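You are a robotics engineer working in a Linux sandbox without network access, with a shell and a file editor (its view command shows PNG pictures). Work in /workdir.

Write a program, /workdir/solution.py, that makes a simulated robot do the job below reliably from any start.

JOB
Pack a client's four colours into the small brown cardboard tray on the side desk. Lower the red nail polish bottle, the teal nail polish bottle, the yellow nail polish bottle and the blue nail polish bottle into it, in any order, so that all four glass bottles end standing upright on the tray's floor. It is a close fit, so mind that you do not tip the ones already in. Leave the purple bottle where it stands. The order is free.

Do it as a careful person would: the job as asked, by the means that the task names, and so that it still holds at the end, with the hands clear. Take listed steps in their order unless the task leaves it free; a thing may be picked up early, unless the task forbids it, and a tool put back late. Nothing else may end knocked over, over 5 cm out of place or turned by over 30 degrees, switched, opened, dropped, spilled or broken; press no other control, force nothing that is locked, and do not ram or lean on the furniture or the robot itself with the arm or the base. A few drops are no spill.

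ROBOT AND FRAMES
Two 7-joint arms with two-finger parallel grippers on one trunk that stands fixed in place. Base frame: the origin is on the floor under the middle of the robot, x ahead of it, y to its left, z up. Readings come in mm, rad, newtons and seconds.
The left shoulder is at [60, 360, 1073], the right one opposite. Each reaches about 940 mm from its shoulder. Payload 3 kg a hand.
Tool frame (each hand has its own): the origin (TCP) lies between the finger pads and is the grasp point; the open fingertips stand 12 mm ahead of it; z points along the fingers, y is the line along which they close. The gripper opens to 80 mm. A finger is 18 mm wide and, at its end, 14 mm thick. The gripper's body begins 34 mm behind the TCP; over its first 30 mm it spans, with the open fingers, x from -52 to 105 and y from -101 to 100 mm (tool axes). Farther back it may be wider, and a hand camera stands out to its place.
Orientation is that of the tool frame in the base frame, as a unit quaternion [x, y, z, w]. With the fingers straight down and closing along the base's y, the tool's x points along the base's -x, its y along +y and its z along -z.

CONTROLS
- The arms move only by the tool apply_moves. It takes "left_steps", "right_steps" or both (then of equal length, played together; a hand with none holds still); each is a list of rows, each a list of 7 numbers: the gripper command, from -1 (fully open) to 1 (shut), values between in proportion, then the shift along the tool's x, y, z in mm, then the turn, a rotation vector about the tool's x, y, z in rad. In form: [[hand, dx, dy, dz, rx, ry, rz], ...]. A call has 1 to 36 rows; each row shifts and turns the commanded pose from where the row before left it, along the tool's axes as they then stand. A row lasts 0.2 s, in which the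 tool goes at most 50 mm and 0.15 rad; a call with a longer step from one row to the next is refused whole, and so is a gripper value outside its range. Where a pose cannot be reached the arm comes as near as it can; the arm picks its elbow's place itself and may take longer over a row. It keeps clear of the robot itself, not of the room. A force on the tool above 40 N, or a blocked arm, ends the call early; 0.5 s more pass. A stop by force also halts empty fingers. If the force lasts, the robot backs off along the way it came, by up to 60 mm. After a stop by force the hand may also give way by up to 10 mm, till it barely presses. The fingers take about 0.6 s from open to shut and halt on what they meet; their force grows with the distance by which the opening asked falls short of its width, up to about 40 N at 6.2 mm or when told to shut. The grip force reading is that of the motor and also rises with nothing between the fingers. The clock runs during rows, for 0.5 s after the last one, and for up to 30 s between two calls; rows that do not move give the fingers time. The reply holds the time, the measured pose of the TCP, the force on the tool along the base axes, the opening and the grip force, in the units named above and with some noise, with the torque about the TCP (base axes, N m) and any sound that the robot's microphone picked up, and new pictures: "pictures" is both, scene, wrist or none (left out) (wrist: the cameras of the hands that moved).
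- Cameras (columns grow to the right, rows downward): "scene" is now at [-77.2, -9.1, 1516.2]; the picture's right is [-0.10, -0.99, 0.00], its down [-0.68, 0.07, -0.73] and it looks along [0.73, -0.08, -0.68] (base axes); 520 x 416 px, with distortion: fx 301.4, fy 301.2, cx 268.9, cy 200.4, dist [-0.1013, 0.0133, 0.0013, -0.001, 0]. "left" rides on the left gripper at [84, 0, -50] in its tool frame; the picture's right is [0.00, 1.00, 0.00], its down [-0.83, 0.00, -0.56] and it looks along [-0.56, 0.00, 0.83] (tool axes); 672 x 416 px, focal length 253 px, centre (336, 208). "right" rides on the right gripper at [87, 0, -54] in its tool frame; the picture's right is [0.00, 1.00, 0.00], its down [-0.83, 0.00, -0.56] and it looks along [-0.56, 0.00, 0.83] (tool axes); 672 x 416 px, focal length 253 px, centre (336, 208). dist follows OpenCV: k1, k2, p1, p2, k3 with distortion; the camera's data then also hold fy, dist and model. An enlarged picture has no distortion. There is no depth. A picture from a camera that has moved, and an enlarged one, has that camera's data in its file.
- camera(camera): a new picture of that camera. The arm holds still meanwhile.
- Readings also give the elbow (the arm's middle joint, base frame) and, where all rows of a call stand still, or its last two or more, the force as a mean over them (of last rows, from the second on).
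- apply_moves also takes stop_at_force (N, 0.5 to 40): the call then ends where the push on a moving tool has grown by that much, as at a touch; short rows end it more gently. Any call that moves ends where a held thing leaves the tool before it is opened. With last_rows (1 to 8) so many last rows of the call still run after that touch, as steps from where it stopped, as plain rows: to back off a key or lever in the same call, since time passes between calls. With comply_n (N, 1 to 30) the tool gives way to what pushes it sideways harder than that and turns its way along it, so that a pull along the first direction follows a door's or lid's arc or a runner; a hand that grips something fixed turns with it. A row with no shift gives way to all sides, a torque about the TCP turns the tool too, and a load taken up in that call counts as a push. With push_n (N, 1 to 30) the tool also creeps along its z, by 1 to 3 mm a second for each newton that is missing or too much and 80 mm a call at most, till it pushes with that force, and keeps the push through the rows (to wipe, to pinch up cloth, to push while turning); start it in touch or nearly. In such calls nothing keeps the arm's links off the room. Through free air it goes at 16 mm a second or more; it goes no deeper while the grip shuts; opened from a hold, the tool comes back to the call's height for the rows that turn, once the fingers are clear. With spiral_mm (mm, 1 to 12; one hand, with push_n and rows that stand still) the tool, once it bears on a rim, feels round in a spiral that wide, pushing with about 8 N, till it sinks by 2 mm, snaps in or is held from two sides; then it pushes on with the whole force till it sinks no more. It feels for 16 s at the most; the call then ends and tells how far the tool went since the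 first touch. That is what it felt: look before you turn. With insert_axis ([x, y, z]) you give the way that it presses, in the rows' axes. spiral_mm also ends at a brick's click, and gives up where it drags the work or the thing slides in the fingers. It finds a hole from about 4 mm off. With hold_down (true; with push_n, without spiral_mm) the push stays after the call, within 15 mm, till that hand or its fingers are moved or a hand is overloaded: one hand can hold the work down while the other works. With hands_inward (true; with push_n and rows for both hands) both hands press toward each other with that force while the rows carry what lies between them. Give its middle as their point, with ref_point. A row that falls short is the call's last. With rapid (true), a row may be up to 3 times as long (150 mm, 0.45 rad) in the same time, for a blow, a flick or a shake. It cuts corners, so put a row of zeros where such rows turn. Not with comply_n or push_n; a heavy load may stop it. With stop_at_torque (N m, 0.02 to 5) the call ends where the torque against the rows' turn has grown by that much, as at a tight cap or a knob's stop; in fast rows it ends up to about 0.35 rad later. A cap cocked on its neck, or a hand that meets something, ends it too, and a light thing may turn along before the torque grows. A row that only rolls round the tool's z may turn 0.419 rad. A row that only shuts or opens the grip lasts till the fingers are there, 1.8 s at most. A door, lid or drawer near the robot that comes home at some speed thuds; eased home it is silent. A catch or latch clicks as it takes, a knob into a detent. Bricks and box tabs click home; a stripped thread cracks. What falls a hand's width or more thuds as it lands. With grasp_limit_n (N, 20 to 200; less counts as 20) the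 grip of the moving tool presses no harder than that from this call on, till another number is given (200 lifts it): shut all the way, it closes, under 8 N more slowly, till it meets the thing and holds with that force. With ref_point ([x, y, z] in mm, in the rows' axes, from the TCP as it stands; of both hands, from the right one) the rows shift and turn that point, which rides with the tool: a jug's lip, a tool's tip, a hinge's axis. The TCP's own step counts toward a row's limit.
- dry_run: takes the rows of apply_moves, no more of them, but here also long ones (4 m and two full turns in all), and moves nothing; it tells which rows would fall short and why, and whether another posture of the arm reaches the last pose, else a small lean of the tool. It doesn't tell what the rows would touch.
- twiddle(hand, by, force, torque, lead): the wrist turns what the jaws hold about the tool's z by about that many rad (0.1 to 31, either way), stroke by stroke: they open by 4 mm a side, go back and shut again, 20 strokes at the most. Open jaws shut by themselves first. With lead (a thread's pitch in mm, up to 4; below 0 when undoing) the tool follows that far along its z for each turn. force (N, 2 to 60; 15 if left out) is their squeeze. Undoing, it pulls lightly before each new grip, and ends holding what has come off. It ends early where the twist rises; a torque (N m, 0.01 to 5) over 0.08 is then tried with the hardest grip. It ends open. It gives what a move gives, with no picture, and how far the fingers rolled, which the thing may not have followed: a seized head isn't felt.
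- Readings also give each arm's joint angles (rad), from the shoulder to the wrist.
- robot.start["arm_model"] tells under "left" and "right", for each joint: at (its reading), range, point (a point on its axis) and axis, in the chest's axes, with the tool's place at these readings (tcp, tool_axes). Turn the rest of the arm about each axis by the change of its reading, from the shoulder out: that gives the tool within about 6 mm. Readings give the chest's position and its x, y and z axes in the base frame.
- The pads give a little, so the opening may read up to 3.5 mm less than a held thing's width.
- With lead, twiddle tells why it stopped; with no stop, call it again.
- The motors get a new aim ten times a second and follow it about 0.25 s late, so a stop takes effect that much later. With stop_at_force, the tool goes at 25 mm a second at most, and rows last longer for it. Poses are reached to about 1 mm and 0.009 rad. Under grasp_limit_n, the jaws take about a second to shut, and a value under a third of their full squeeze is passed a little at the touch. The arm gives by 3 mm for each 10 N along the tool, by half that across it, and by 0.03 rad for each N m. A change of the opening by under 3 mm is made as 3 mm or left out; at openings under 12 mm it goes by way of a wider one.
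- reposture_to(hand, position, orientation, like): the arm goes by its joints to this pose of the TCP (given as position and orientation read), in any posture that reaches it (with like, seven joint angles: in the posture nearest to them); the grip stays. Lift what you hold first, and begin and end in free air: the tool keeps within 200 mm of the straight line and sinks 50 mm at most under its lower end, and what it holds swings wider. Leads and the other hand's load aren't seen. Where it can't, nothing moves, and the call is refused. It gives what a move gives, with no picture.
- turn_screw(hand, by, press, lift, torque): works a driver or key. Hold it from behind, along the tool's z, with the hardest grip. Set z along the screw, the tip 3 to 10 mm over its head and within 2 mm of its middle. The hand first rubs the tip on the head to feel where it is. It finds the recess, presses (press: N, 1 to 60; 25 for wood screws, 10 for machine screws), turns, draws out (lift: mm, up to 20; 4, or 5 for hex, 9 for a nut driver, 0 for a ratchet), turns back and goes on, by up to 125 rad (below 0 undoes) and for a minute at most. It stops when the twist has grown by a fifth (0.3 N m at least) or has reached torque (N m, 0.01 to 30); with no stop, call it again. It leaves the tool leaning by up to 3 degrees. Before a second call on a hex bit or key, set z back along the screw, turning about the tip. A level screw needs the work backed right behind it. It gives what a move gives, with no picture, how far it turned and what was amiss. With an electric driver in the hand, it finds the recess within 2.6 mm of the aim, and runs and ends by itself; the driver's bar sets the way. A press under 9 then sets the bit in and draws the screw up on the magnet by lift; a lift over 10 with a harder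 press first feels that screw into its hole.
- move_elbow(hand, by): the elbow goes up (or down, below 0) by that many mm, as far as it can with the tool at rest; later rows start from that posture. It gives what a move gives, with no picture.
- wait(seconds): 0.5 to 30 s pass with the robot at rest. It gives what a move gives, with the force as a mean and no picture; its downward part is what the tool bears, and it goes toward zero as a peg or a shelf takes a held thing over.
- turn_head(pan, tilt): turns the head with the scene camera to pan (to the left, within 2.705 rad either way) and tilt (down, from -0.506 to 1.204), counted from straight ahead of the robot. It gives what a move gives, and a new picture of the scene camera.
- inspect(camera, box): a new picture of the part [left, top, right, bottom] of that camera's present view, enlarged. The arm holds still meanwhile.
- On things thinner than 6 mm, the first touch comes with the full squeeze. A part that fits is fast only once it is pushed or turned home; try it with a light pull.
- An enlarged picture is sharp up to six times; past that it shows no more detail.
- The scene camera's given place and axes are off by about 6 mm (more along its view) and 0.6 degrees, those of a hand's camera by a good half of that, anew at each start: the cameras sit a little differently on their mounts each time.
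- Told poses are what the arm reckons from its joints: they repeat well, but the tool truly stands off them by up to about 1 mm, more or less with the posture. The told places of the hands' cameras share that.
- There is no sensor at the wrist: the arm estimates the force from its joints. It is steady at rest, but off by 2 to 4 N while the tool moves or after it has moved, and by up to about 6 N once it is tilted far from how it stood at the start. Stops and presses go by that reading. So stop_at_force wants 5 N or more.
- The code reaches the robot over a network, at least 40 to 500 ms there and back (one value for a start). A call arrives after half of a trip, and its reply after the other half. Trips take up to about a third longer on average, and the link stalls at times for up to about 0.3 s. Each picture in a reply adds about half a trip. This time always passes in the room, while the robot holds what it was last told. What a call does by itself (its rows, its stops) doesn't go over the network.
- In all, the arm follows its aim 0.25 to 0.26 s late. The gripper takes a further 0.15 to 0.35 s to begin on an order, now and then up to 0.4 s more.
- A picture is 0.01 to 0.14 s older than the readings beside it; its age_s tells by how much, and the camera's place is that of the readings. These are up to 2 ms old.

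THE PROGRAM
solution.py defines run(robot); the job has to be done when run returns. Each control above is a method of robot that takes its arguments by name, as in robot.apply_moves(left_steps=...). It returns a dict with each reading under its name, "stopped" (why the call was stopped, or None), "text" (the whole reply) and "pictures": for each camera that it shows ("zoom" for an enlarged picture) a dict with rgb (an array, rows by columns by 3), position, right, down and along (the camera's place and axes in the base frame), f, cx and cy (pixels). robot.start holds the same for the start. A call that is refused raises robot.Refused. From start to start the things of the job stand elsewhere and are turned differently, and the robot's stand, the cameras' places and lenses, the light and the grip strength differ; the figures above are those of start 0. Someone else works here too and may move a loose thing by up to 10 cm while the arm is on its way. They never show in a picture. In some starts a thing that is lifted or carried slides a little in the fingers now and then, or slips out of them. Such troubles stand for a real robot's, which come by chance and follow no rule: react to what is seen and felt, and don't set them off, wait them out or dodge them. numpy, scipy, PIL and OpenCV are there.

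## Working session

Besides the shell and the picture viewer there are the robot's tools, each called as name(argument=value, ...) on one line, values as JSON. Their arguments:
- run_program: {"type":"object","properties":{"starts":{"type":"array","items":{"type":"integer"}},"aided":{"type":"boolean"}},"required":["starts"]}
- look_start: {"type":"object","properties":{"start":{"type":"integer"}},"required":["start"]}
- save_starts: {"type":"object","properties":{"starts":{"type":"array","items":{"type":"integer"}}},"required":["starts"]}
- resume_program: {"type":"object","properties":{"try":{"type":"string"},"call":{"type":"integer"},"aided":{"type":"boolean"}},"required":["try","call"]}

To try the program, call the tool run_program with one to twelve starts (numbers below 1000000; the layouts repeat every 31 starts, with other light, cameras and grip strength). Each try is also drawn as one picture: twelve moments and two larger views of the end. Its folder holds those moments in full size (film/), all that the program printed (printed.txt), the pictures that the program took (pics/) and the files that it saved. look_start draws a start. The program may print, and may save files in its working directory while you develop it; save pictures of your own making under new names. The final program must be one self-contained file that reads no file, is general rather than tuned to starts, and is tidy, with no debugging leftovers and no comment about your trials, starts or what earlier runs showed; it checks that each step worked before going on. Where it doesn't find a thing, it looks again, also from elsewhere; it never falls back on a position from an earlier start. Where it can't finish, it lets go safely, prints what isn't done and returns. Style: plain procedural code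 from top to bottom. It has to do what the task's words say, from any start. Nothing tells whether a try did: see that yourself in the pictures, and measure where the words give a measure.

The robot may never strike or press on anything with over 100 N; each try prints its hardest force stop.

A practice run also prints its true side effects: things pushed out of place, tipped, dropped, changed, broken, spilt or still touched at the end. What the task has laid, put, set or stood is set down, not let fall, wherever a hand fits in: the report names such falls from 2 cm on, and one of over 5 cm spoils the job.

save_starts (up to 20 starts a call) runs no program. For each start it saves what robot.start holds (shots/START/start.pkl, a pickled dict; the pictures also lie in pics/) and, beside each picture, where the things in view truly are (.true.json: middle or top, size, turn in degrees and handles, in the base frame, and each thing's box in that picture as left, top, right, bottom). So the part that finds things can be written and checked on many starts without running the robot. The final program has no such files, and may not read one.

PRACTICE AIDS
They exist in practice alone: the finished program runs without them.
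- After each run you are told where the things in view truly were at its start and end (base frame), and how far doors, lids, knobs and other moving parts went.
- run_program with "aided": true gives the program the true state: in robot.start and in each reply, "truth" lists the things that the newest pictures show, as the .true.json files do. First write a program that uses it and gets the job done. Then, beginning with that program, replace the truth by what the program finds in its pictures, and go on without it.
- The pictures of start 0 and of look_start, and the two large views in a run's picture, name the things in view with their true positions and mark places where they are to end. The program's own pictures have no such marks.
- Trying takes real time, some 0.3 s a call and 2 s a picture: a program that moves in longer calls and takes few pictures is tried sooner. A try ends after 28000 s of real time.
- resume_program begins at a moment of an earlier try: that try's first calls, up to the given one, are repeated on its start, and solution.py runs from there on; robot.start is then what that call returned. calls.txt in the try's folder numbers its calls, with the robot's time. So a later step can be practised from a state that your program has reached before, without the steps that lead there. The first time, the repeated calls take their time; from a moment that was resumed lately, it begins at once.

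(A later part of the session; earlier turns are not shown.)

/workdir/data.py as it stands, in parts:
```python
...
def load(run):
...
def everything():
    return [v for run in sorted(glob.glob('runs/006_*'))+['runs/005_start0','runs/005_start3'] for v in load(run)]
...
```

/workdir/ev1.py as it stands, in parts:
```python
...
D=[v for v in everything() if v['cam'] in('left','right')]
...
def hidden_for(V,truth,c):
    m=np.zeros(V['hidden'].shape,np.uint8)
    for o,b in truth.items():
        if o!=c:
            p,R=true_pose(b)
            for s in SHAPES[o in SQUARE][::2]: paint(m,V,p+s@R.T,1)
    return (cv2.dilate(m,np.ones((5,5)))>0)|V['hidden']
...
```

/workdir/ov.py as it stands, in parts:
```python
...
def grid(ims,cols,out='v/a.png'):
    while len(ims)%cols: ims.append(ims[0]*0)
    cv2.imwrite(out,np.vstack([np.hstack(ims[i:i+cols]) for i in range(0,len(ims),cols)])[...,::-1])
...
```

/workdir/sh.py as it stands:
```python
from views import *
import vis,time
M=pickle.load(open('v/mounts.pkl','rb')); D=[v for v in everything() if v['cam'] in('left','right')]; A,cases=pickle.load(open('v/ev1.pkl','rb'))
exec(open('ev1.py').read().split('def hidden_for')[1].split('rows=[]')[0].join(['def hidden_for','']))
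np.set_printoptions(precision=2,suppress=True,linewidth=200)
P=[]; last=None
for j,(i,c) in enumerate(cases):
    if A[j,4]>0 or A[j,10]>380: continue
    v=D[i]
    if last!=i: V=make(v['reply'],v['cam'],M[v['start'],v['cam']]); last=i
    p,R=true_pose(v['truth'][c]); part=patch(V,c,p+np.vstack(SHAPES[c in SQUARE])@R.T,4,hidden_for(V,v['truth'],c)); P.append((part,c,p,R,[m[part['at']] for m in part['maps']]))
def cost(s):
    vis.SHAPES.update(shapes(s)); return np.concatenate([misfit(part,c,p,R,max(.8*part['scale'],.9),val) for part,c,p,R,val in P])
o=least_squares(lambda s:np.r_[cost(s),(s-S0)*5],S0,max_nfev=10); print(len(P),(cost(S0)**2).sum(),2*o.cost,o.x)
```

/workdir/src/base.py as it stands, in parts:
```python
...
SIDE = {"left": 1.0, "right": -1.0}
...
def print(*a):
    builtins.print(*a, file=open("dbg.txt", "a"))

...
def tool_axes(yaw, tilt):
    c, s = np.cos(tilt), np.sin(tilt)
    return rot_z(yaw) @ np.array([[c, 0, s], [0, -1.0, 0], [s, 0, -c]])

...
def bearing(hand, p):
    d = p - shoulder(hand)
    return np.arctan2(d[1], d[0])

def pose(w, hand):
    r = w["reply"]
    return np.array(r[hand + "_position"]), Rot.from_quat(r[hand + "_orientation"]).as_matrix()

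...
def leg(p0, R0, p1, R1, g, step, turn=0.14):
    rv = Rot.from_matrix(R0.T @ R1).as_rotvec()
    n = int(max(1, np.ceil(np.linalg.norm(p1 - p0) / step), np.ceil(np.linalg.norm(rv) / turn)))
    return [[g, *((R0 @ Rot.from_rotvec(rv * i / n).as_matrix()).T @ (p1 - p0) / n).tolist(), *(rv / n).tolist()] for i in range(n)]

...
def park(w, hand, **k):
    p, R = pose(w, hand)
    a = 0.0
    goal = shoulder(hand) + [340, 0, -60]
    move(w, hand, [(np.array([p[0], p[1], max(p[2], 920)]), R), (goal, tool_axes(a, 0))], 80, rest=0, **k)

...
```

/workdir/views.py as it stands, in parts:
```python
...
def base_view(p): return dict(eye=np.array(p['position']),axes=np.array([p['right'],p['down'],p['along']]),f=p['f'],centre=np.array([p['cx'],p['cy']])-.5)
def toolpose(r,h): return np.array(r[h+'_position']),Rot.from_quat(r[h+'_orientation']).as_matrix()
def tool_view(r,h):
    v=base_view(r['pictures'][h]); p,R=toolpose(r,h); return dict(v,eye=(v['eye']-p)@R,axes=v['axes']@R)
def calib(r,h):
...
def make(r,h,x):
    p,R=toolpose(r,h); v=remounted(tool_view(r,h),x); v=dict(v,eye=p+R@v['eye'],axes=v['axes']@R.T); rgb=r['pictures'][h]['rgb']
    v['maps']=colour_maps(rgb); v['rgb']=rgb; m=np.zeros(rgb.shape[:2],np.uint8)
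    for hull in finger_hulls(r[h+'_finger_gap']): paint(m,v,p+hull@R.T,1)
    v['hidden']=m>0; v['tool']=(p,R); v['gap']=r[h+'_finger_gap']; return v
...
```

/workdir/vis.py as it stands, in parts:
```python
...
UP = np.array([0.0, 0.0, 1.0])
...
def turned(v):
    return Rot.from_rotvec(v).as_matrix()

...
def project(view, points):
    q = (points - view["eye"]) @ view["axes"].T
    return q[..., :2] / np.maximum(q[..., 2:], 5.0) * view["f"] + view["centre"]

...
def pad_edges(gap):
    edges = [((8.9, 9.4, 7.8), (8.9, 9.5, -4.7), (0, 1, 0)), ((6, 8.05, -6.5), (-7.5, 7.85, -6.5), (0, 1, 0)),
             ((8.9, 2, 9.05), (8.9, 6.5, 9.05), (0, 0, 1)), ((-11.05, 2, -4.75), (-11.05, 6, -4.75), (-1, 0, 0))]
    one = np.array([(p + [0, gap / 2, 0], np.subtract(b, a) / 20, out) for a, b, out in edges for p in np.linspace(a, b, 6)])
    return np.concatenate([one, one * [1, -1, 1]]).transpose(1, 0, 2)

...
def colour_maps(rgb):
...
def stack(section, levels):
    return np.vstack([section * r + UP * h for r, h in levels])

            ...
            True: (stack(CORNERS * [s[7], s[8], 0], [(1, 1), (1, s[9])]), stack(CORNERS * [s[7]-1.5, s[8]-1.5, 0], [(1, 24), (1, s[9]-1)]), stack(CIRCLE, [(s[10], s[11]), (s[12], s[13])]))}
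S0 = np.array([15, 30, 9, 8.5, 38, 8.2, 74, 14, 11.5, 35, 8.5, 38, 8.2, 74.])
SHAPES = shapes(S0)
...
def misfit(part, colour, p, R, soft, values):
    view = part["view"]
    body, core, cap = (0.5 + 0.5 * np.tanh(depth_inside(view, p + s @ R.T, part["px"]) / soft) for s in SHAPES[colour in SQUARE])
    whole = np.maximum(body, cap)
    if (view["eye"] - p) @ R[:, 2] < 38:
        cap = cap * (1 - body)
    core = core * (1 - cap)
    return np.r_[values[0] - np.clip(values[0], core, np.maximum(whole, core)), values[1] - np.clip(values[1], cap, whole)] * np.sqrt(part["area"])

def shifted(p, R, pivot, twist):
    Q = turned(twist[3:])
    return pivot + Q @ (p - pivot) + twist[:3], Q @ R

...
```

```bash
cd /workdir; python3 - <<'EOF'
s=open('views.py').read()
s=s.replace("""def tool_view(r,h):
    v=base_view(r['pictures'][h]); p,R=toolpose(r,h); return dict(v,eye=(v['eye']-p)@R,axes=v['axes']@R)""","""def tool_view(r,h):
    return dict(eye=np.array([86.6,0,-53.4]),axes=np.array([[0,1,0],[-.8269,0,-.5624],[-.5624,0,.8269]]),f=253.3,centre=np.array([335.5,207.5]))""")
open('views.py','w').write(s)
s=open('vis.py').read()
s=s.replace("S0 = np.array([15, 30, 9, 8.5, 38, 8.2, 74, 14, 11.5, 35, 8.5, 38, 8.2, 74.])","S0 = np.array([14.6,28.8,8.8,7.4,39.5,7.7,73,13,10.8,36,7.6,39.5,7.8,72.4])")
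open('vis.py','w').write(s)
EOF
python3 views.py >/dev/null; python3 ba.py; python3 ev1.py; python3 sh.py
```

```text
163 152
[0, 0] 670.2592536051474 k [0. 0.] bottle rms [0.887 0.992] mount mean [ 0.531  0.115  0.141 -0.177  0.481 -0.433] sd [1.478 0.707 1.56  0.736 0.834 0.513]
[[[9.09, 9.31, 7.8], [9.09, 9.45, -4.7]], [[6.0, 8.01, -5.76], [-7.5, 7.95, -5.76]], [[9.09, 2.0, 9.62], [9.09, 6.5, 9.62]], [[-7.65, 2.0, -5.71], [-7.65, 6.0, -5.71]]]
[1, 0] 669.315487166029 k [-0.173  0.   ] bottle rms [0.878 0.986] mount mean [ 0.461  0.117  0.19  -0.183  0.416 -0.441] sd [1.476 0.705 1.562 0.739 0.834 0.514]
[[[8.99, 9.3, 7.8], [8.99, 9.44, -4.7]], [[6.0, 7.99, -5.7], [-7.5, 7.93, -5.7]], [[8.99, 2.0, 9.71], [8.99, 6.5, 9.71]], [[-7.66, 2.0, -5.67], [-7.66, 6.0, -5.67]]]
[0, 1] 668.2687887159234 k [-0.   -0.75] bottle rms [0.896 0.983] mount mean [ 0.2    0.118  0.471 -0.185  0.238 -0.444] sd [1.465 0.707 1.555 0.737 0.827 0.51 ]
[[[8.71, 9.33, 7.8], [8.71, 9.44, -4.7]], [[6.0, 8.01, -5.38], [-7.5, 7.97, -5.38]], [[8.71, 2.0, 9.98], [8.71, 6.5, 9.98]], [[-8.02, 2.0, -5.35], [-8.02, 6.0, -5.35]]]
377 0.07506392742025442
target hover 0 19 mean [0.94 0.21 0.  ] sd [0.47 0.28 0.  ] max [2.01 0.7  0.  ] cost [ 92.84 129.81]
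target hover 1 9 mean [ 0.23 -0.17  3.77] sd [0.56 0.49 2.77] max [1.07 1.03 8.75] cost [46.48 89.7 ]
target hover 2 12 mean [0.09 0.08 3.  ] sd [0.47 0.37 5.69] max [ 1.1   0.81 11.67] cost [66.8  93.26]
target hover 3 15 mean [0.22 0.22 0.  ] sd [0.63 0.38 0.  ] max [1.36 1.2  0.  ] cost [78.76 99.07]
target low 0 13 mean [1.2  0.11 0.  ] sd [0.54 0.42 0.  ] max [1.91 0.72 0.  ] cost [103.34 128.2 ]
target low 1 9 mean [ 0.29 -0.01  1.41] sd [0.65 0.37 2.59] max [1.41 0.79 6.76] cost [58.16 78.45]
target low 2 10 mean [ 0.09  0.02 -1.29] sd [1.   0.33 5.98] max [1.61 0.59 8.7 ] cost [113.03 135.35]
target low 3 11 mean [0.52 0.17 0.  ] sd [0.35 0.36 0.  ] max [1.18 1.17 0.  ] cost [109.69 130.59]
other desk 0 9 mean [0.74 0.08 0.  ] sd [1.15 0.87 0.  ] max [2.11 2.   0.  ] cost [248.53 359.8 ]
other desk 1 28 mean [-0.   -0.21  0.93] sd [1.28 0.49 2.99] max [3.53 1.24 6.95] cost [108.08 224.56]
other desk 2 1 mean [ 0.3  -0.04 -0.03] sd [0. 0. 0.] max [0.3  0.04 0.03] cost [152.99 152.99]
other desk 3 43 mean [0.14 0.2  0.  ] sd [1.92 0.98 0.  ] max [4.52 2.23 0.  ] cost [ 342.53 1726.14]
other desk 4 29 mean [0.8  0.03 0.  ] sd [1.01 0.66 0.  ] max [2.79 1.94 0.  ] cost [224.07 425.26]
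tray 0 54 mean [1.62 1.18 0.  ] sd [2.61 2.03 0.  ] max [6.8  8.95 0.  ] cost [ 956.71 1317.88]
tray 1 55 mean [ 1.32  0.2  -1.16] sd [1.2  0.69 5.28] max [ 4.04  1.6  16.68] cost [ 98.67 431.54]
tray 2 52 mean [0.87 0.28 3.41] sd [0.95 0.58 6.13] max [ 2.22  1.67 14.57] cost [121.72 533.14]
tray 3 8 mean [ 0.19 -0.14  0.  ] sd [0.53 0.48 0.  ] max [0.94 0.93 0.  ] cost [1114.07 1235.76]
187 33367.0972537362 32006.680407124273 [14.78 29.22  8.67  7.41 40.52  7.67 73.78 13.02 10.5  36.78  7.81 39.92  7.96 72.45]
```

```bash
cd /workdir; python3 - <<'EOF'
s=open('vis.py').read()
a=s.index('    edges = [((8.9'); b=s.index('    one = np.array')
s=s[:a]+'''    edges = [((9.1, 9.3, 7.8), (9.1, 9.45, -4.7), (0, 1, 0)), ((6, 8.0, -5.75), (-7.5, 7.95, -5.75), (0, 1, 0)),
             ((9.1, 2, 9.6), (9.1, 6.5, 9.6), (0, 0, 1)), ((-7.65, 2, -5.7), (-7.65, 6, -5.7), (-1, 0, 0))]
'''+s[b:]
s=s.replace("S0 = np.array([14.6,28.8,8.8,7.4,39.5,7.7,73,13,10.8,36,7.6,39.5,7.8,72.4])","S0 = np.array([14.7,29,8.7,7.5,40,7.8,73.6,13,10.6,36.5,7.7,40,7.9,72.6])")
a=s.index('    return np.r_[values[0]'); b=s.index('def shifted')
s=s[:a]+'''    polish, lid = values
    return np.r_[core * (polish - 1) + (1 - whole) * polish, cap * (lid - 1) + (1 - cap) * lid * (1 - polish)] * np.sqrt(part["area"])

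'''+s[b:]
open('vis.py','w').write(s)
EOF
python3 views.py >/dev/null; python3 ev1.py
cat > t.py <<'EOF'
from views import *
from ov import grid
M=pickle.load(open('v/mounts.pkl','rb')); D=[v for v in everything() if v['cam'] in('left','right')]
ims=[]; g=np.stack(np.meshgrid(np.arange(-75,75,.5),np.arange(-60,60,.5),[36.]),-1)[:,:,0]
for v in D[::3]:
    V=make(v['reply'],v['cam'],M[v['start'],v['cam']]); u=project(V,v['tray']+g@turned(UP*np.radians(-45)).T)
    if not(80<u[120,150,0]<590 and 50<u[120,150,1]<330): continue
    im=cv2.remap(V['rgb'],u.astype(np.float32),None,cv2.INTER_LINEAR)
    for sx in(-1,1):
        for sy in(-1,1): cv2.circle(im,(150+sx*104,120+sy*86),1,(0,255,0),-1)
    ims.append(im)
grid(ims[:30],6)
EOF
python3 t.py
```

```text
374 0.05872586704192952
target hover 0 19 mean [0.07 0.18 0.  ] sd [0.58 0.29 0.  ] max [1.47 0.69 0.  ] cost [ 97.8  143.27]
target hover 1 9 mean [-0.47 -0.17  2.99] sd [0.53 0.48 2.04] max [1.17 1.   6.3 ] cost [49.   91.72]
target hover 2 12 mean [-0.7   0.03  1.5 ] sd [0.71 0.36 5.71] max [ 2.1   0.78 12.22] cost [ 86.76 133.38]
target hover 3 15 mean [-0.45  0.21  0.  ] sd [0.56 0.36 0.  ] max [1.64 1.18 0.  ] cost [ 91.09 126.52]
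target low 0 13 mean [-0.18  0.09  0.  ] sd [0.44 0.41 0.  ] max [0.8  0.71 0.  ] cost [ 99.82 125.63]
target low 1 9 mean [-0.86 -0.01  1.14] sd [0.6  0.37 2.37] max [1.8  0.78 6.17] cost [53.27 70.21]
target low 2 10 mean [-1.29 -0.   -2.93] sd [0.84 0.34 5.3 ] max [2.79 0.59 8.  ] cost [144.04 193.14]
target low 3 11 mean [-0.6   0.18  0.  ] sd [0.38 0.36 0.  ] max [1.44 1.2  0.  ] cost [120.69 162.76]
other desk 0 9 mean [-0.53 -0.19  0.  ] sd [0.64 0.79 0.  ] max [1.52 2.06 0.  ] cost [271.45 426.2 ]
other desk 1 27 mean [-1.08 -0.2   0.61] sd [1.05 0.52 2.29] max [4.05 1.31 5.17] cost [115.09 176.07]
other desk 2 1 mean [-0.92 -0.38  1.53] sd [0. 0. 0.] max [0.92 0.38 1.53] cost [415.97 415.97]
other desk 3 43 mean [-1.31  0.32  0.  ] sd [1.83 0.99 0.  ] max [5.81 3.09 0.  ] cost [ 391.49 2689.49]
other desk 4 29 mean [-0.74  0.23  0.  ] sd [1.   0.67 0.  ] max [2.64 1.55 0.  ] cost [247.5  481.51]
tray 0 53 mean [1.32 0.4  0.  ] sd [2.26 0.83 0.  ] max [5.79 2.61 0.  ] cost [ 966.32 1622.24]
tray 1 55 mean [ 0.53  0.2  -1.44] sd [1.23 0.73 5.56] max [ 3.28  1.65 15.3 ] cost [ 99.92 462.88]
tray 2 51 mean [-0.16  0.28  1.47] sd [1.   0.68 8.08] max [ 2.97  1.78 33.82] cost [ 185.95 1012.32]
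tray 3 8 mean [-0.13 -0.17  0.  ] sd [0.49 0.55 0.  ] max [1.01 1.1  0.  ] cost [1262.01 1429.36]
```

View /workdir/v/a.png

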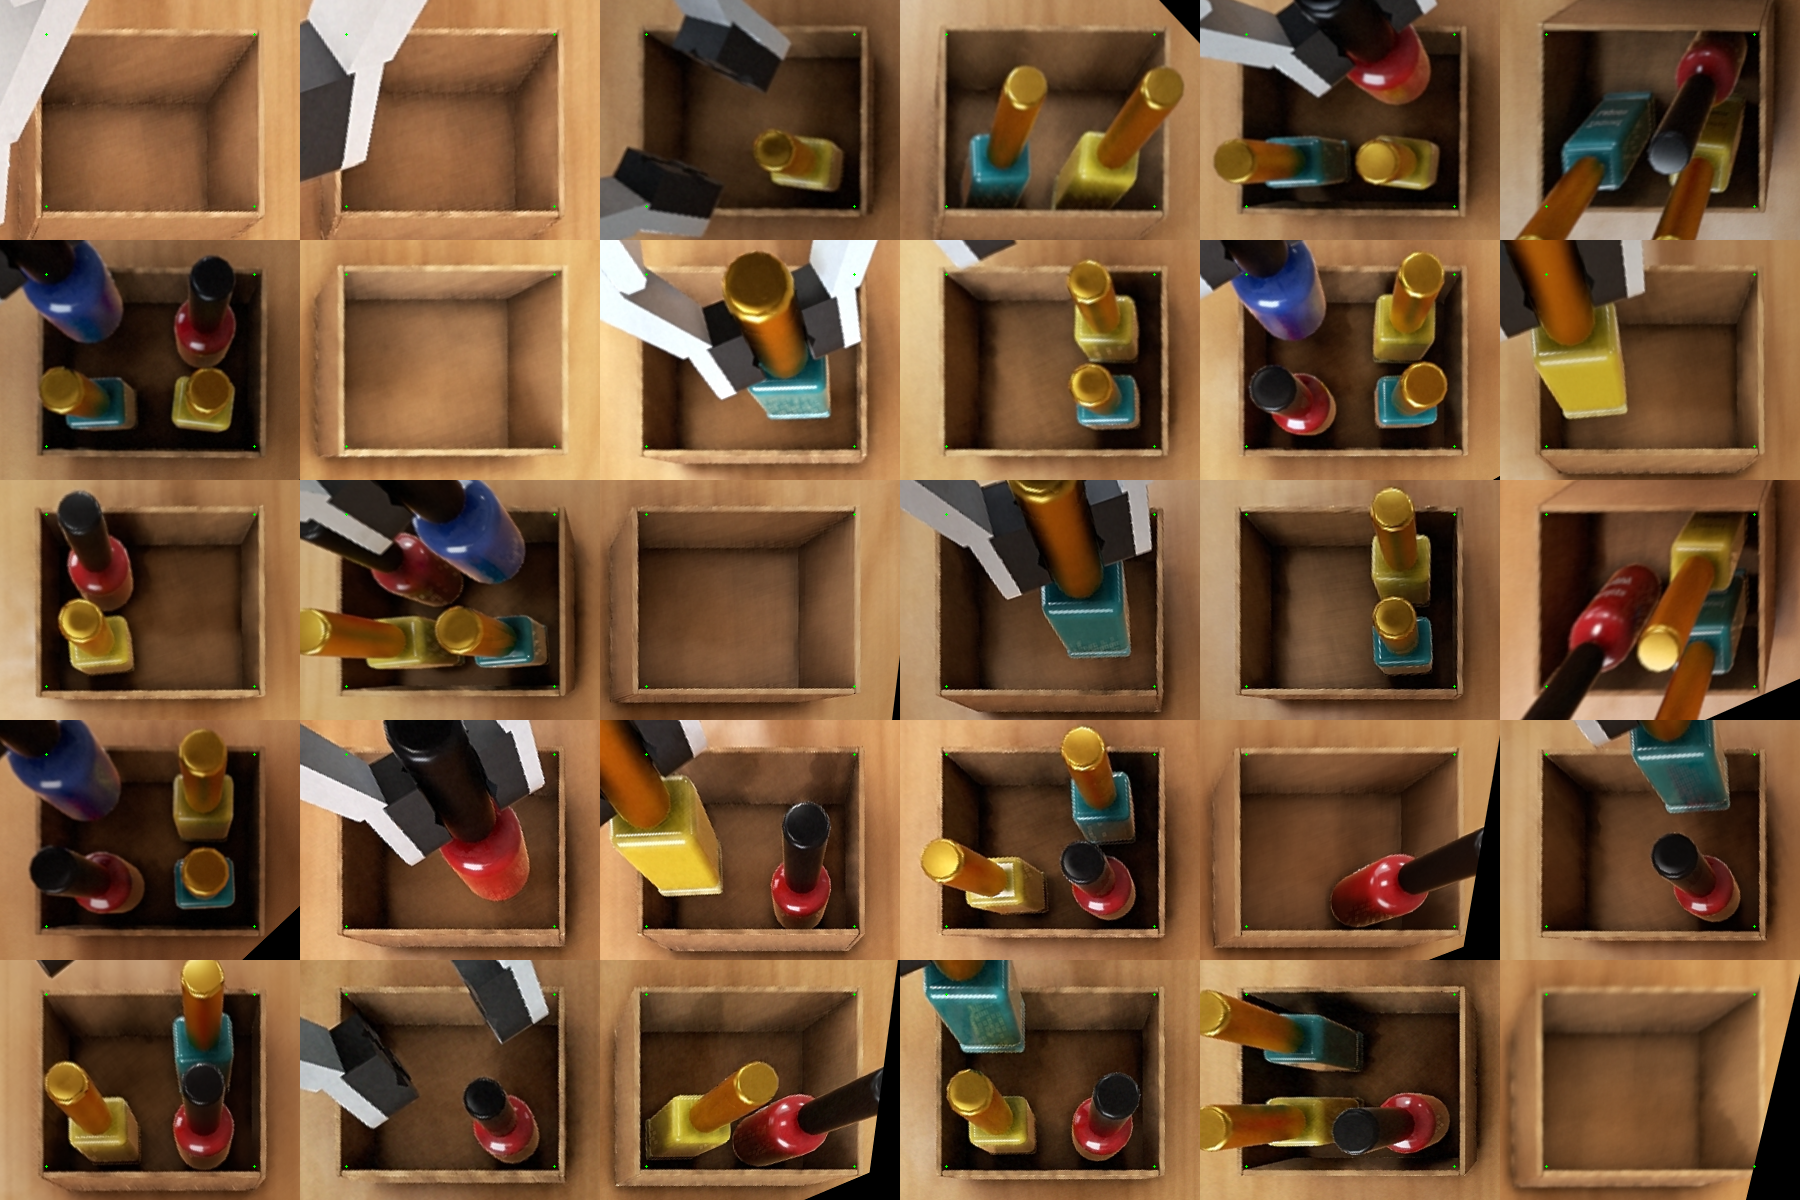

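```bash
cd /workdir; cat >> vis.py <<'EOF'

RIM = 36.0
OPENING = np.array([54.0, 45.0])

def rot_z(a):
    return turned(UP * a)

def rim_match(view, hidden, centre, yaws, reach, cell):
    n = int((reach + 60) / cell)
    best = (-1.0, 0.0, centre, yaws[0])
    half, side = np.round(OPENING / cell).astype(int), max(1, round(1.5 / cell))
    lens = np.array([[view["f"], 0, view["centre"][0]], [0, view["f"], view["centre"][1]], [0, 0, 1]]) @ view["axes"]
    for yaw in yaws:
        grid = rot_z(yaw) * cell
        grid[:, 2] = centre + RIM * UP - n * (grid[:, 0] + grid[:, 1])
        warp = lens @ (grid - np.outer(view["eye"], UP))
        light, clear = (cv2.warpPerspective(m.astype(np.float32), warp, (2 * n + 1,) * 2, flags=cv2.INTER_LINEAR | cv2.WARP_INVERSE_MAP)
                        for m in (view["maps"]["light"], ~hidden))
        score, seen = [], []
        for axis, out in ((1, half[0]), (0, half[1])):
            shows = np.roll(clear, side, axis) * np.roll(clear, -side, axis)
            rise = np.tanh((np.roll(light, -side, axis) - np.roll(light, side, axis)) / 0.25) * shows
            box = (1, 2 * half[1] - 1) if axis else (2 * half[0] - 1, 1)
            for sign in (1, -1):
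                score.append(np.roll(cv2.blur(rise, box), -sign * out, axis) * sign)
                seen.append(np.roll(cv2.blur(shows, box), -sign * out, axis))
        m = int(60 / cell)
        score, seen = np.array(score)[:, m:-m, m:-m], np.array(seen)[:, m:-m, m:-m]
        total = (np.sqrt(np.maximum(score, 0) + 0.04) - 0.2).mean(0)
        row, col = np.unravel_index(total.argmax(), total.shape)
        if total[row, col] > best[0]:
            best = (total[row, col], seen[:, row, col], grid @ [col + m, row + m, 1] - RIM * UP, yaw, score[:, row, col])
    return best
EOF
cat > ev2.py <<'EOF'
from views import *
import time
np.set_printoptions(precision=2,suppress=True,linewidth=200)
M=pickle.load(open('v/mounts.pkl','rb')); D=[v for v in everything() if v['cam']!='scene']
exec(open('ev1.py').read().split('def hidden_for')[1].split('rows=[]')[0].join(['def hidden_for','']))
rows=[];t0=time.time(); rng=np.random.default_rng(0)
for i,v in enumerate(D):
    if v['cam']=='zoom':
        V=base_view(v['pic']); V['maps']=colour_maps(v['pic']['rgb']); V['hidden']=np.zeros(v['pic']['rgb'].shape[:2],bool)
    else: V=make(v['reply'],v['cam'],M[v['start'],v['cam']])
    hid=hidden_for(V,v['truth'],None) if v['cam']!='zoom' else V['hidden']
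    c=v['tray']+np.r_[rng.uniform(-80,80,2),0]
    b=rim_match(V,hid,c,np.radians(np.arange(-90,90,4)),160,1.5)
    b=rim_match(V,hid,b[2],b[3]+np.radians(np.arange(-4,4.1,.5)),5,.5)
    t=rim_match(V,hid,v['tray'],np.radians([-45]),.5,.5)
    e=(b[2]-v['tray'])@rot_z(np.radians(-45)); rows.append((i,v['cam']=='zoom',*e[:2],(np.degrees(b[3])+45+90)%180-90,b[0],b[1].mean(),np.sort(b[1])[1],t[1].mean(),*np.sort(b[4])))
A=np.array(rows,float); print((time.time()-t0)/len(A))
Z=A[A[:,1]>0]; print(Z[:,2:])
H=A[A[:,1]==0]; ok=(abs(H[:,2:5])<5).all(1)
for lo,hi in((0,.2),(.2,.4),(.4,.6),(.6,.8),(.8,1.1)):
    s=(H[:,8]>=lo)&(H[:,8]<hi); G=H[s&ok]; B=H[s&~ok]
    print(lo,'ok',len(G),'bad',len(B), *(('mean',G[:,2:5].mean(0),'sd',G[:,2:5].std(0),'max',abs(G[:,2:5]).max(0),'score',np.percentile(G[:,5],[0,10,50])) if len(G) else ()),'| bad score',np.sort(B[:,5])[-4:])
EOF
python3 ev2.py
```

```text
0.353916947581187
[[ -4.48  -5.49   0.     0.71   1.     1.     1.     0.59   0.79   0.84   0.92]
 [ -4.29  -5.85   0.     0.71   1.     1.     1.     0.72   0.73   0.79   0.91]
 [  2.12   9.57   0.     0.72   1.     1.     1.     0.71   0.78   0.85   0.9 ]
 [  3.02  10.12   1.     0.76   1.     1.     1.     0.71   0.84   0.99   0.99]
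 [-14.57  11.57   0.5    0.74   1.     1.     1.     0.75   0.82   0.9    0.92]
 [-13.17  11.01   0.     0.74   1.     1.     1.     0.68   0.76   0.98   0.99]
 [  0.57   6.86   0.     0.72   1.     1.     1.     0.71   0.81   0.82   0.91]
 [  1.4    7.92   0.5    0.75   1.     1.     1.     0.7    0.79   0.99   0.99]
 [-18.07 -17.61   0.5    0.61   1.     1.     1.     0.44   0.62   0.63   0.82]
 [-17.76 -17.8    0.     0.74   1.     1.     1.     0.66   0.78   0.93   0.98]
 [ -1.87   3.88  -0.5    0.66   1.     1.     1.     0.62   0.65   0.71   0.85]
 [ -1.71   4.04   0.     0.76   1.     1.     1.     0.7    0.86   0.97   0.98]
 [ 19.17  24.07   0.5    0.66   1.     1.     1.     0.58   0.68   0.73   0.82]
 [ 19.88  24.85   1.     0.75   1.     1.     1.     0.65   0.85   0.95   0.99]
 [ -0.79   6.96   0.     0.71   1.     1.     1.     0.66   0.79   0.84   0.87]
 [ -0.06   7.22   0.5    0.77   1.     1.     1.     0.82   0.84   0.96   0.99]
 [  3.87  14.62   1.     0.7    1.     1.     1.     0.54   0.76   0.85   0.96]
 [  4.93  15.82   0.5    0.74   1.     1.     1.     0.62   0.87   0.93   1.  ]
 [-11.32  -2.48  -0.5    0.75   1.     1.     1.     0.77   0.87   0.88   0.93]
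 [-10.58  -2.73  -0.5    0.74   1.     1.     1.     0.66   0.77   0.98   1.  ]]
0 ok 1 bad 35 mean [-0.21 -0.69 -0.5 ] sd [0. 0. 0.] max [0.21 0.69 0.5 ] score [0.21 0.21 0.21] | bad score [0.3 0.3 0.3 0.3]
0.2 ok 11 bad 26 mean [-0.86  0.34  0.18] sd [0.82 0.96 0.44] max [2.01 2.26 1.  ] score [0.31 0.31 0.36] | bad score [0.36 0.36 0.37 0.4 ]
0.4 ok 24 bad 6 mean [-0.42  0.27  0.23] sd [0.91 0.71 0.35] max [2.1  2.05 1.  ] score [0.37 0.39 0.44] | bad score [0.43 0.44 0.46 0.58]
0.6 ok 63 bad 3 mean [0.24 0.67 0.13] sd [1.08 0.58 0.31] max [2.8  1.67 1.  ] score [0.51 0.57 0.62] | bad score [0.5  0.59 0.61]
0.8 ok 49 bad 0 mean [-0.28  0.64 -0.02] sd [0.84 0.62 0.32] max [1.85 2.29 1.  ] score [0.7  0.72 0.75] | bad score []
```

```bash
cd /workdir; cat >> ev2.py <<'EOF'
print(H[~ok&(H[:,5]>.4)])
print(H[ok&(H[:,5]>.4)&(abs(H[:,2:4]).max(1)>2)])
EOF
python3 ev2.py | tail -n 22
```

```text
0 ok 1 bad 35 mean [-0.21 -0.69 -0.5 ] sd [0. 0. 0.] max [0.21 0.69 0.5 ] score [0.21 0.21 0.21] | bad score [0.3 0.3 0.3 0.3]
0.2 ok 11 bad 26 mean [-0.86  0.34  0.18] sd [0.82 0.96 0.44] max [2.01 2.26 1.  ] score [0.31 0.31 0.36] | bad score [0.36 0.36 0.37 0.4 ]
0.4 ok 24 bad 6 mean [-0.42  0.27  0.23] sd [0.91 0.71 0.35] max [2.1  2.05 1.  ] score [0.37 0.39 0.44] | bad score [0.43 0.44 0.46 0.58]
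0.6 ok 63 bad 3 mean [0.24 0.67 0.13] sd [1.08 0.58 0.31] max [2.8  1.67 1.  ] score [0.51 0.57 0.62] | bad score [0.5  0.59 0.61]
0.8 ok 49 bad 0 mean [-0.28  0.64 -0.02] sd [0.84 0.62 0.32] max [1.85 2.29 1.  ] score [0.7  0.72 0.75] | bad score []
[[  17.      0.    -10.35   -8.2   -89.5     0.46    0.64    0.59    0.56   -0.      0.47    0.56    0.86]
 [  19.      0.    -10.59   -8.31  -89.5     0.43    0.57    0.45    0.5    -0.      0.42    0.49    0.82]
 [  28.      0.     -6.1    30.33    0.      0.4     0.59    0.27    0.27    0.01    0.08    0.76    0.83]
 [  37.      0.     21.13  -18.75  -89.      0.41    0.52    0.51    0.41    0.      0.27    0.5     0.86]
 [  48.      0.      0.77   11.1    -0.5     0.5     0.69    0.58    0.64    0.18    0.47    0.55    0.65]
 [  92.      0.    -21.33    0.07   -0.5     0.59    1.      1.      0.72    0.25    0.57    0.79    0.81]
 [  94.      0.     -0.92   15.8    -2.      0.61    0.88    0.87    0.76    0.3     0.67    0.67    0.9 ]
 [ 179.      0.    -17.53    1.08    0.      0.58    0.86    0.88    0.6     0.17    0.68    0.74    0.79]
 [ 182.      0.     57.64 -249.81   -0.5     0.44    0.8     0.93    0.45    0.07    0.14    0.59    0.99]]
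[[ 24.     0.    -0.52   2.05   1.     0.42   0.46   0.19   0.46   0.     0.18   0.6    1.  ]
 [ 27.     0.     2.55   0.22   0.5    0.69   0.77   0.67   0.77   0.42   0.67   0.96   1.  ]
 [ 29.     0.     2.15   1.67   0.5    0.62   0.65   0.51   0.64   0.43   0.51   0.65   1.  ]
 [127.     0.    -2.7    0.77   0.     0.64   0.73   0.76   0.68   0.26   0.76   0.86   0.92]
 [129.     0.    -2.1    0.65   0.     0.49   0.53   0.56   0.52   0.     0.55   0.75   0.76]
 [142.     0.    -0.74   2.29   0.     0.73   0.93   0.95   0.93   0.78   0.79   0.81   0.89]
 [230.     0.     2.39   0.21   0.5    0.54   0.61   0.71   0.6   -0.     0.68   0.73   0.99]
 [231.     0.     2.8    0.88   0.     0.67   0.76   0.79   0.76   0.27   0.76   0.99   1.  ]]
```

```bash
cd /workdir; cat src/base.py > solution.py; cat >> solution.py <<'EOF'

def run(robot):
    w = dict(robot=robot, reply=robot.start, things={}, hand=None)
    print({k: v for k, v in robot.start["arm_model"]["right"].items() if k == "range"})
    park(w, "left"); park(w, "right")
    hand = "right"
    def lean_pose(p, swing, tilt): return tool_axes(bearing(hand, p) + SIDE[hand] * np.radians(swing), np.radians(tilt))
    first = True
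    for P in ([620, -100, 830], [740, 0, 830]):
        P = np.array(P, float)
        for tilt in (-48, 48, 62):
            line = []
            for swing in range(-20, 300, 30):
                p, R = pose(w, hand); rows = []
                goals = [(P + 100 * UP, lean_pose(P, swing / 2, 0)), (P + 100 * UP, lean_pose(P, swing, 0)), (P + 60 * UP, lean_pose(P, swing, tilt)), (P, lean_pose(P, swing, tilt))]
                for p1, R1 in goals:
                    rows += leg(p, R, p1, R1, 0, 1000, 10); p, R = p1, R1
                r = robot.dry_run(right_steps=rows)
                ok = "every row is in reach" in r["text"]
                line.append(f"{swing}:{'ok' if ok else 'X'}")
                if not ok and first: print(r); first = False
                elif not ok: line[-1] += "(" + r["text"][:90].replace("\n", " ") + ")" * 1 if swing in (100, 250) else ""
            print(P, tilt, *line)
EOF
```

```text
(no output)
```

run_program(starts=[0], aided=true)

```text
start 0: the program ran to its end; ended at 24 s after 68 calls; force stops 0; side effects: none; picture: runs/008_start0/film.png
truly, at the start (base frame, mm): nail polish bottle middle [775.0, 31.0, 789.0], turned -45.0 degrees; trinket tray top [775.0, -139.0, 773.0], turned -47.0 degrees; nail polish bottle middle [669.0, -33.0, 789.0], turned -45.0 degrees; nail polish bottle middle [605.0, -139.0, 789.0], turned -45.0 degrees; nail polish bottle middle [676.0, -252.0, 789.0], turned -45.0 degrees; nail polish bottle cap middle [669.0, -33.0, 826.0], turned -45.0 degrees; nail polish bottle cap middle [775.0, 31.0, 826.0], turned -45.0 degrees; nail polish bottle cap middle [605.0, -139.0, 826.0], turned -45.0 degrees; nail polish bottle cap middle [676.0, -252.0, 826.0], turned -45.0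 degrees; trinket tray middle [775.0, -139.0, 788.0], turned -45.0 degrees; nail polish bottle cap middle [839.0, -301.0, 826.0], turned -45.0 degrees; nail polish bottle middle [839.0, -301.0, 789.0], turned -45.0 degrees
truly, at the end (base frame, mm): nail polish bottle middle [775.0, 31.0, 789.0], turned -45.0 degrees; trinket tray top [775.0, -139.0, 773.0], turned -47.0 degrees; nail polish bottle middle [669.0, -33.0, 789.0], turned -45.0 degrees; nail polish bottle middle [605.0, -139.0, 789.0], turned -45.0 degrees; nail polish bottle middle [676.0, -252.0, 789.0], turned -45.0 degrees; nail art chest first left drawer middle [424.0, -667.0, 907.0], slid to 0.0 (shut 0.0, open 92.0); nail art chest second left drawer middle [424.0, -667.0, 858.0], slid to 0.0 (shut 0.0, open 92.0); nail polish bottle cap middle [676.0, -252.0, 826.0], turned -45.0 degrees; nail polish bottle cap middle [605.0, -139.0, 826.0], turned -45.0 degrees; nail art chest third left drawer middle [424.0, -667.0, 809.0], slid to 0.0 (shut 0.0, open 92.0); nail art chest first centre drawer middle [355.0, -736.0, 907.0], slid to 0.0 (shut 0.0, open 92.0); nail art chest fourth left drawer middle [424.0, -667.0, 760.0], slid to -0.0 (shut 0.0, open 92.0); nail art chest second centre drawer middle [355.0, -736.0, 858.0], slid to 0.0 (shut 0.0, open 92.0); nail art chest middle [361.0, -742.0, 840.0], turned -135.0 degrees; nail art chest third centre drawer middle [355.0, -736.0, 809.0], slid to 0.0 (shut 0.0, open 92.0)
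truly, parts that move: nail art chest first left drawer slides from 0 (shut) to 92 (open) mm: 0 at the start, 0 to 0 on the way, 0 at the end; nail art chest second left drawer slides from 0 (shut) to 92 (open) mm: 0 at the start, 0 to 0 on the way, 0 at the end; nail art chest third left drawer slides from 0 (shut) to 92 (open) mm: 0 at the start, 0 to 0 on the way, 0 at the end; nail art chest first centre drawer slides from 0 (shut) to 92 (open) mm: 0 at the start, 0 to 0 on the way, 0 at the end; nail art chest fourth left drawer slides from 0 (shut) to 92 (open) mm: -0 at the start, -0 to -0 on the way, -0 at the end; nail art chest second centre drawer slides from 0 (shut) to 92 (open) mm: 0 at the start, 0 to 0 on the way, 0 at the end; nail art chest third centre drawer slides from 0 (shut) to 92 (open) mm: 0 at the start, 0 to 0 on the way, 0 at the end
```

```bash
cd /workdir; cat runs/008_start0/dbg.txt | cut -c1-900
```

```text
{'range': [[-2.86234, 2.86234], [-1.72788, 1.72788], [-2.86234, 2.86234], [0.10472, 3.03687], [-2.86234, 2.86234], [-0.57596, 3.12414], [-3.64774, 2.07694]]}
  t=5.4 left err [ 0.2 -0.3 -0.7] 0.008 gap 80.1 F [-0.5, -0.7, 0.6] q [ 0.2 -0.6 -0.2  2.8 -0.1  0.9 -3. ] None 
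  t=11.1 right err [ 0.4  0.1 -0.4] 0.006 gap 80.1 F [0.6, -0.1, 0.6] q [ 0.5 -0.7 -0.5  2.8 -0.4  1.  -2.9] None 
[ 620. -100.  830.] -48 -20:ok 10:ok 40:ok 70:ok 100:ok 130:ok 160:ok 190:ok 220:ok 250:ok 280:ok
[ 620. -100.  830.] 48 -20:ok 10:ok 40:ok 70:ok 100:ok 130:ok 160:ok 190:ok 220:ok 250:ok 280:ok
{'stopped': None, 'text': 'right hand would fall short: row 3, 4 (row 3: the arm is stretched; short by 6.0 mm and 0.14 rad; no clear posture reaches the last pose from here; it does with the tool turned by [0.367, -0.367, 0.0] rad about the base axes)', 'right hand would fall short': 'row 3, 4 (row 3: the arm is stretched; short by 6.0 mm and 0.14 rad; no clear posture reaches the last pose from here; it does with the tool turned by [0.367, -0.367, 0.0] rad about the base axes)', 'truth': [{'name': 'nail polish bottle', 'centre': [775.0, 31.0, 789.0], 'size': [31.0, 29.0, 38.0], 'yaw': -45.0, 'tilt': 0, 'foot_top_z': [770.0, 808.0]}, {'name': 'trinket tray', 'top': [775.0, -139.0, 773.0], 'size': [100.0, 80.0], 'yaw': -47.0}, {'name': 'nail polish bottle', 'centre': [669.0, -33.0, 789.0], 'size': [29.0, 24.0, 38.0], 'yaw': -45.0, 'tilt': 0, 'foot_top_z': [770.0, 808.0]}, {'name': 'nail 
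[ 620. -100.  830.] 62 -20:ok 10:ok 40:ok 70:ok 100:ok 130:ok 160:X 190:X 220:ok 250:ok 280:ok
[740.   0. 830.] -48 -20:X 10:X 40:X 70:X 100:ok 130:ok 160:ok 190:ok 220:ok 250:ok 280:X
[740.   0. 830.] 48 -20:ok 10:ok 40:ok 70:ok 100:X(right hand would fall short: row 3, 4 (row 3: the arm is stretched; short by 5.0 mm and 0.) 130:X 160:X 190:X 220:X 250:X(right hand would fall short: row 3, 4 (row 3: the arm is stretched; short by 19.0 mm and 0) 280:ok
[740.   0. 830.] 62 -20:ok 10:ok 40:ok 70:ok 100:X(right hand would fall short: row 3, 4 (row 3: the arm is stretched; short by 13.0 mm and 0) 130:X 160:X 190:X 220:X 250:X(right hand would fall short: row 3, 4 (row 3: the arm is stretched; short by 22.0 mm and 0) 280:ok
```

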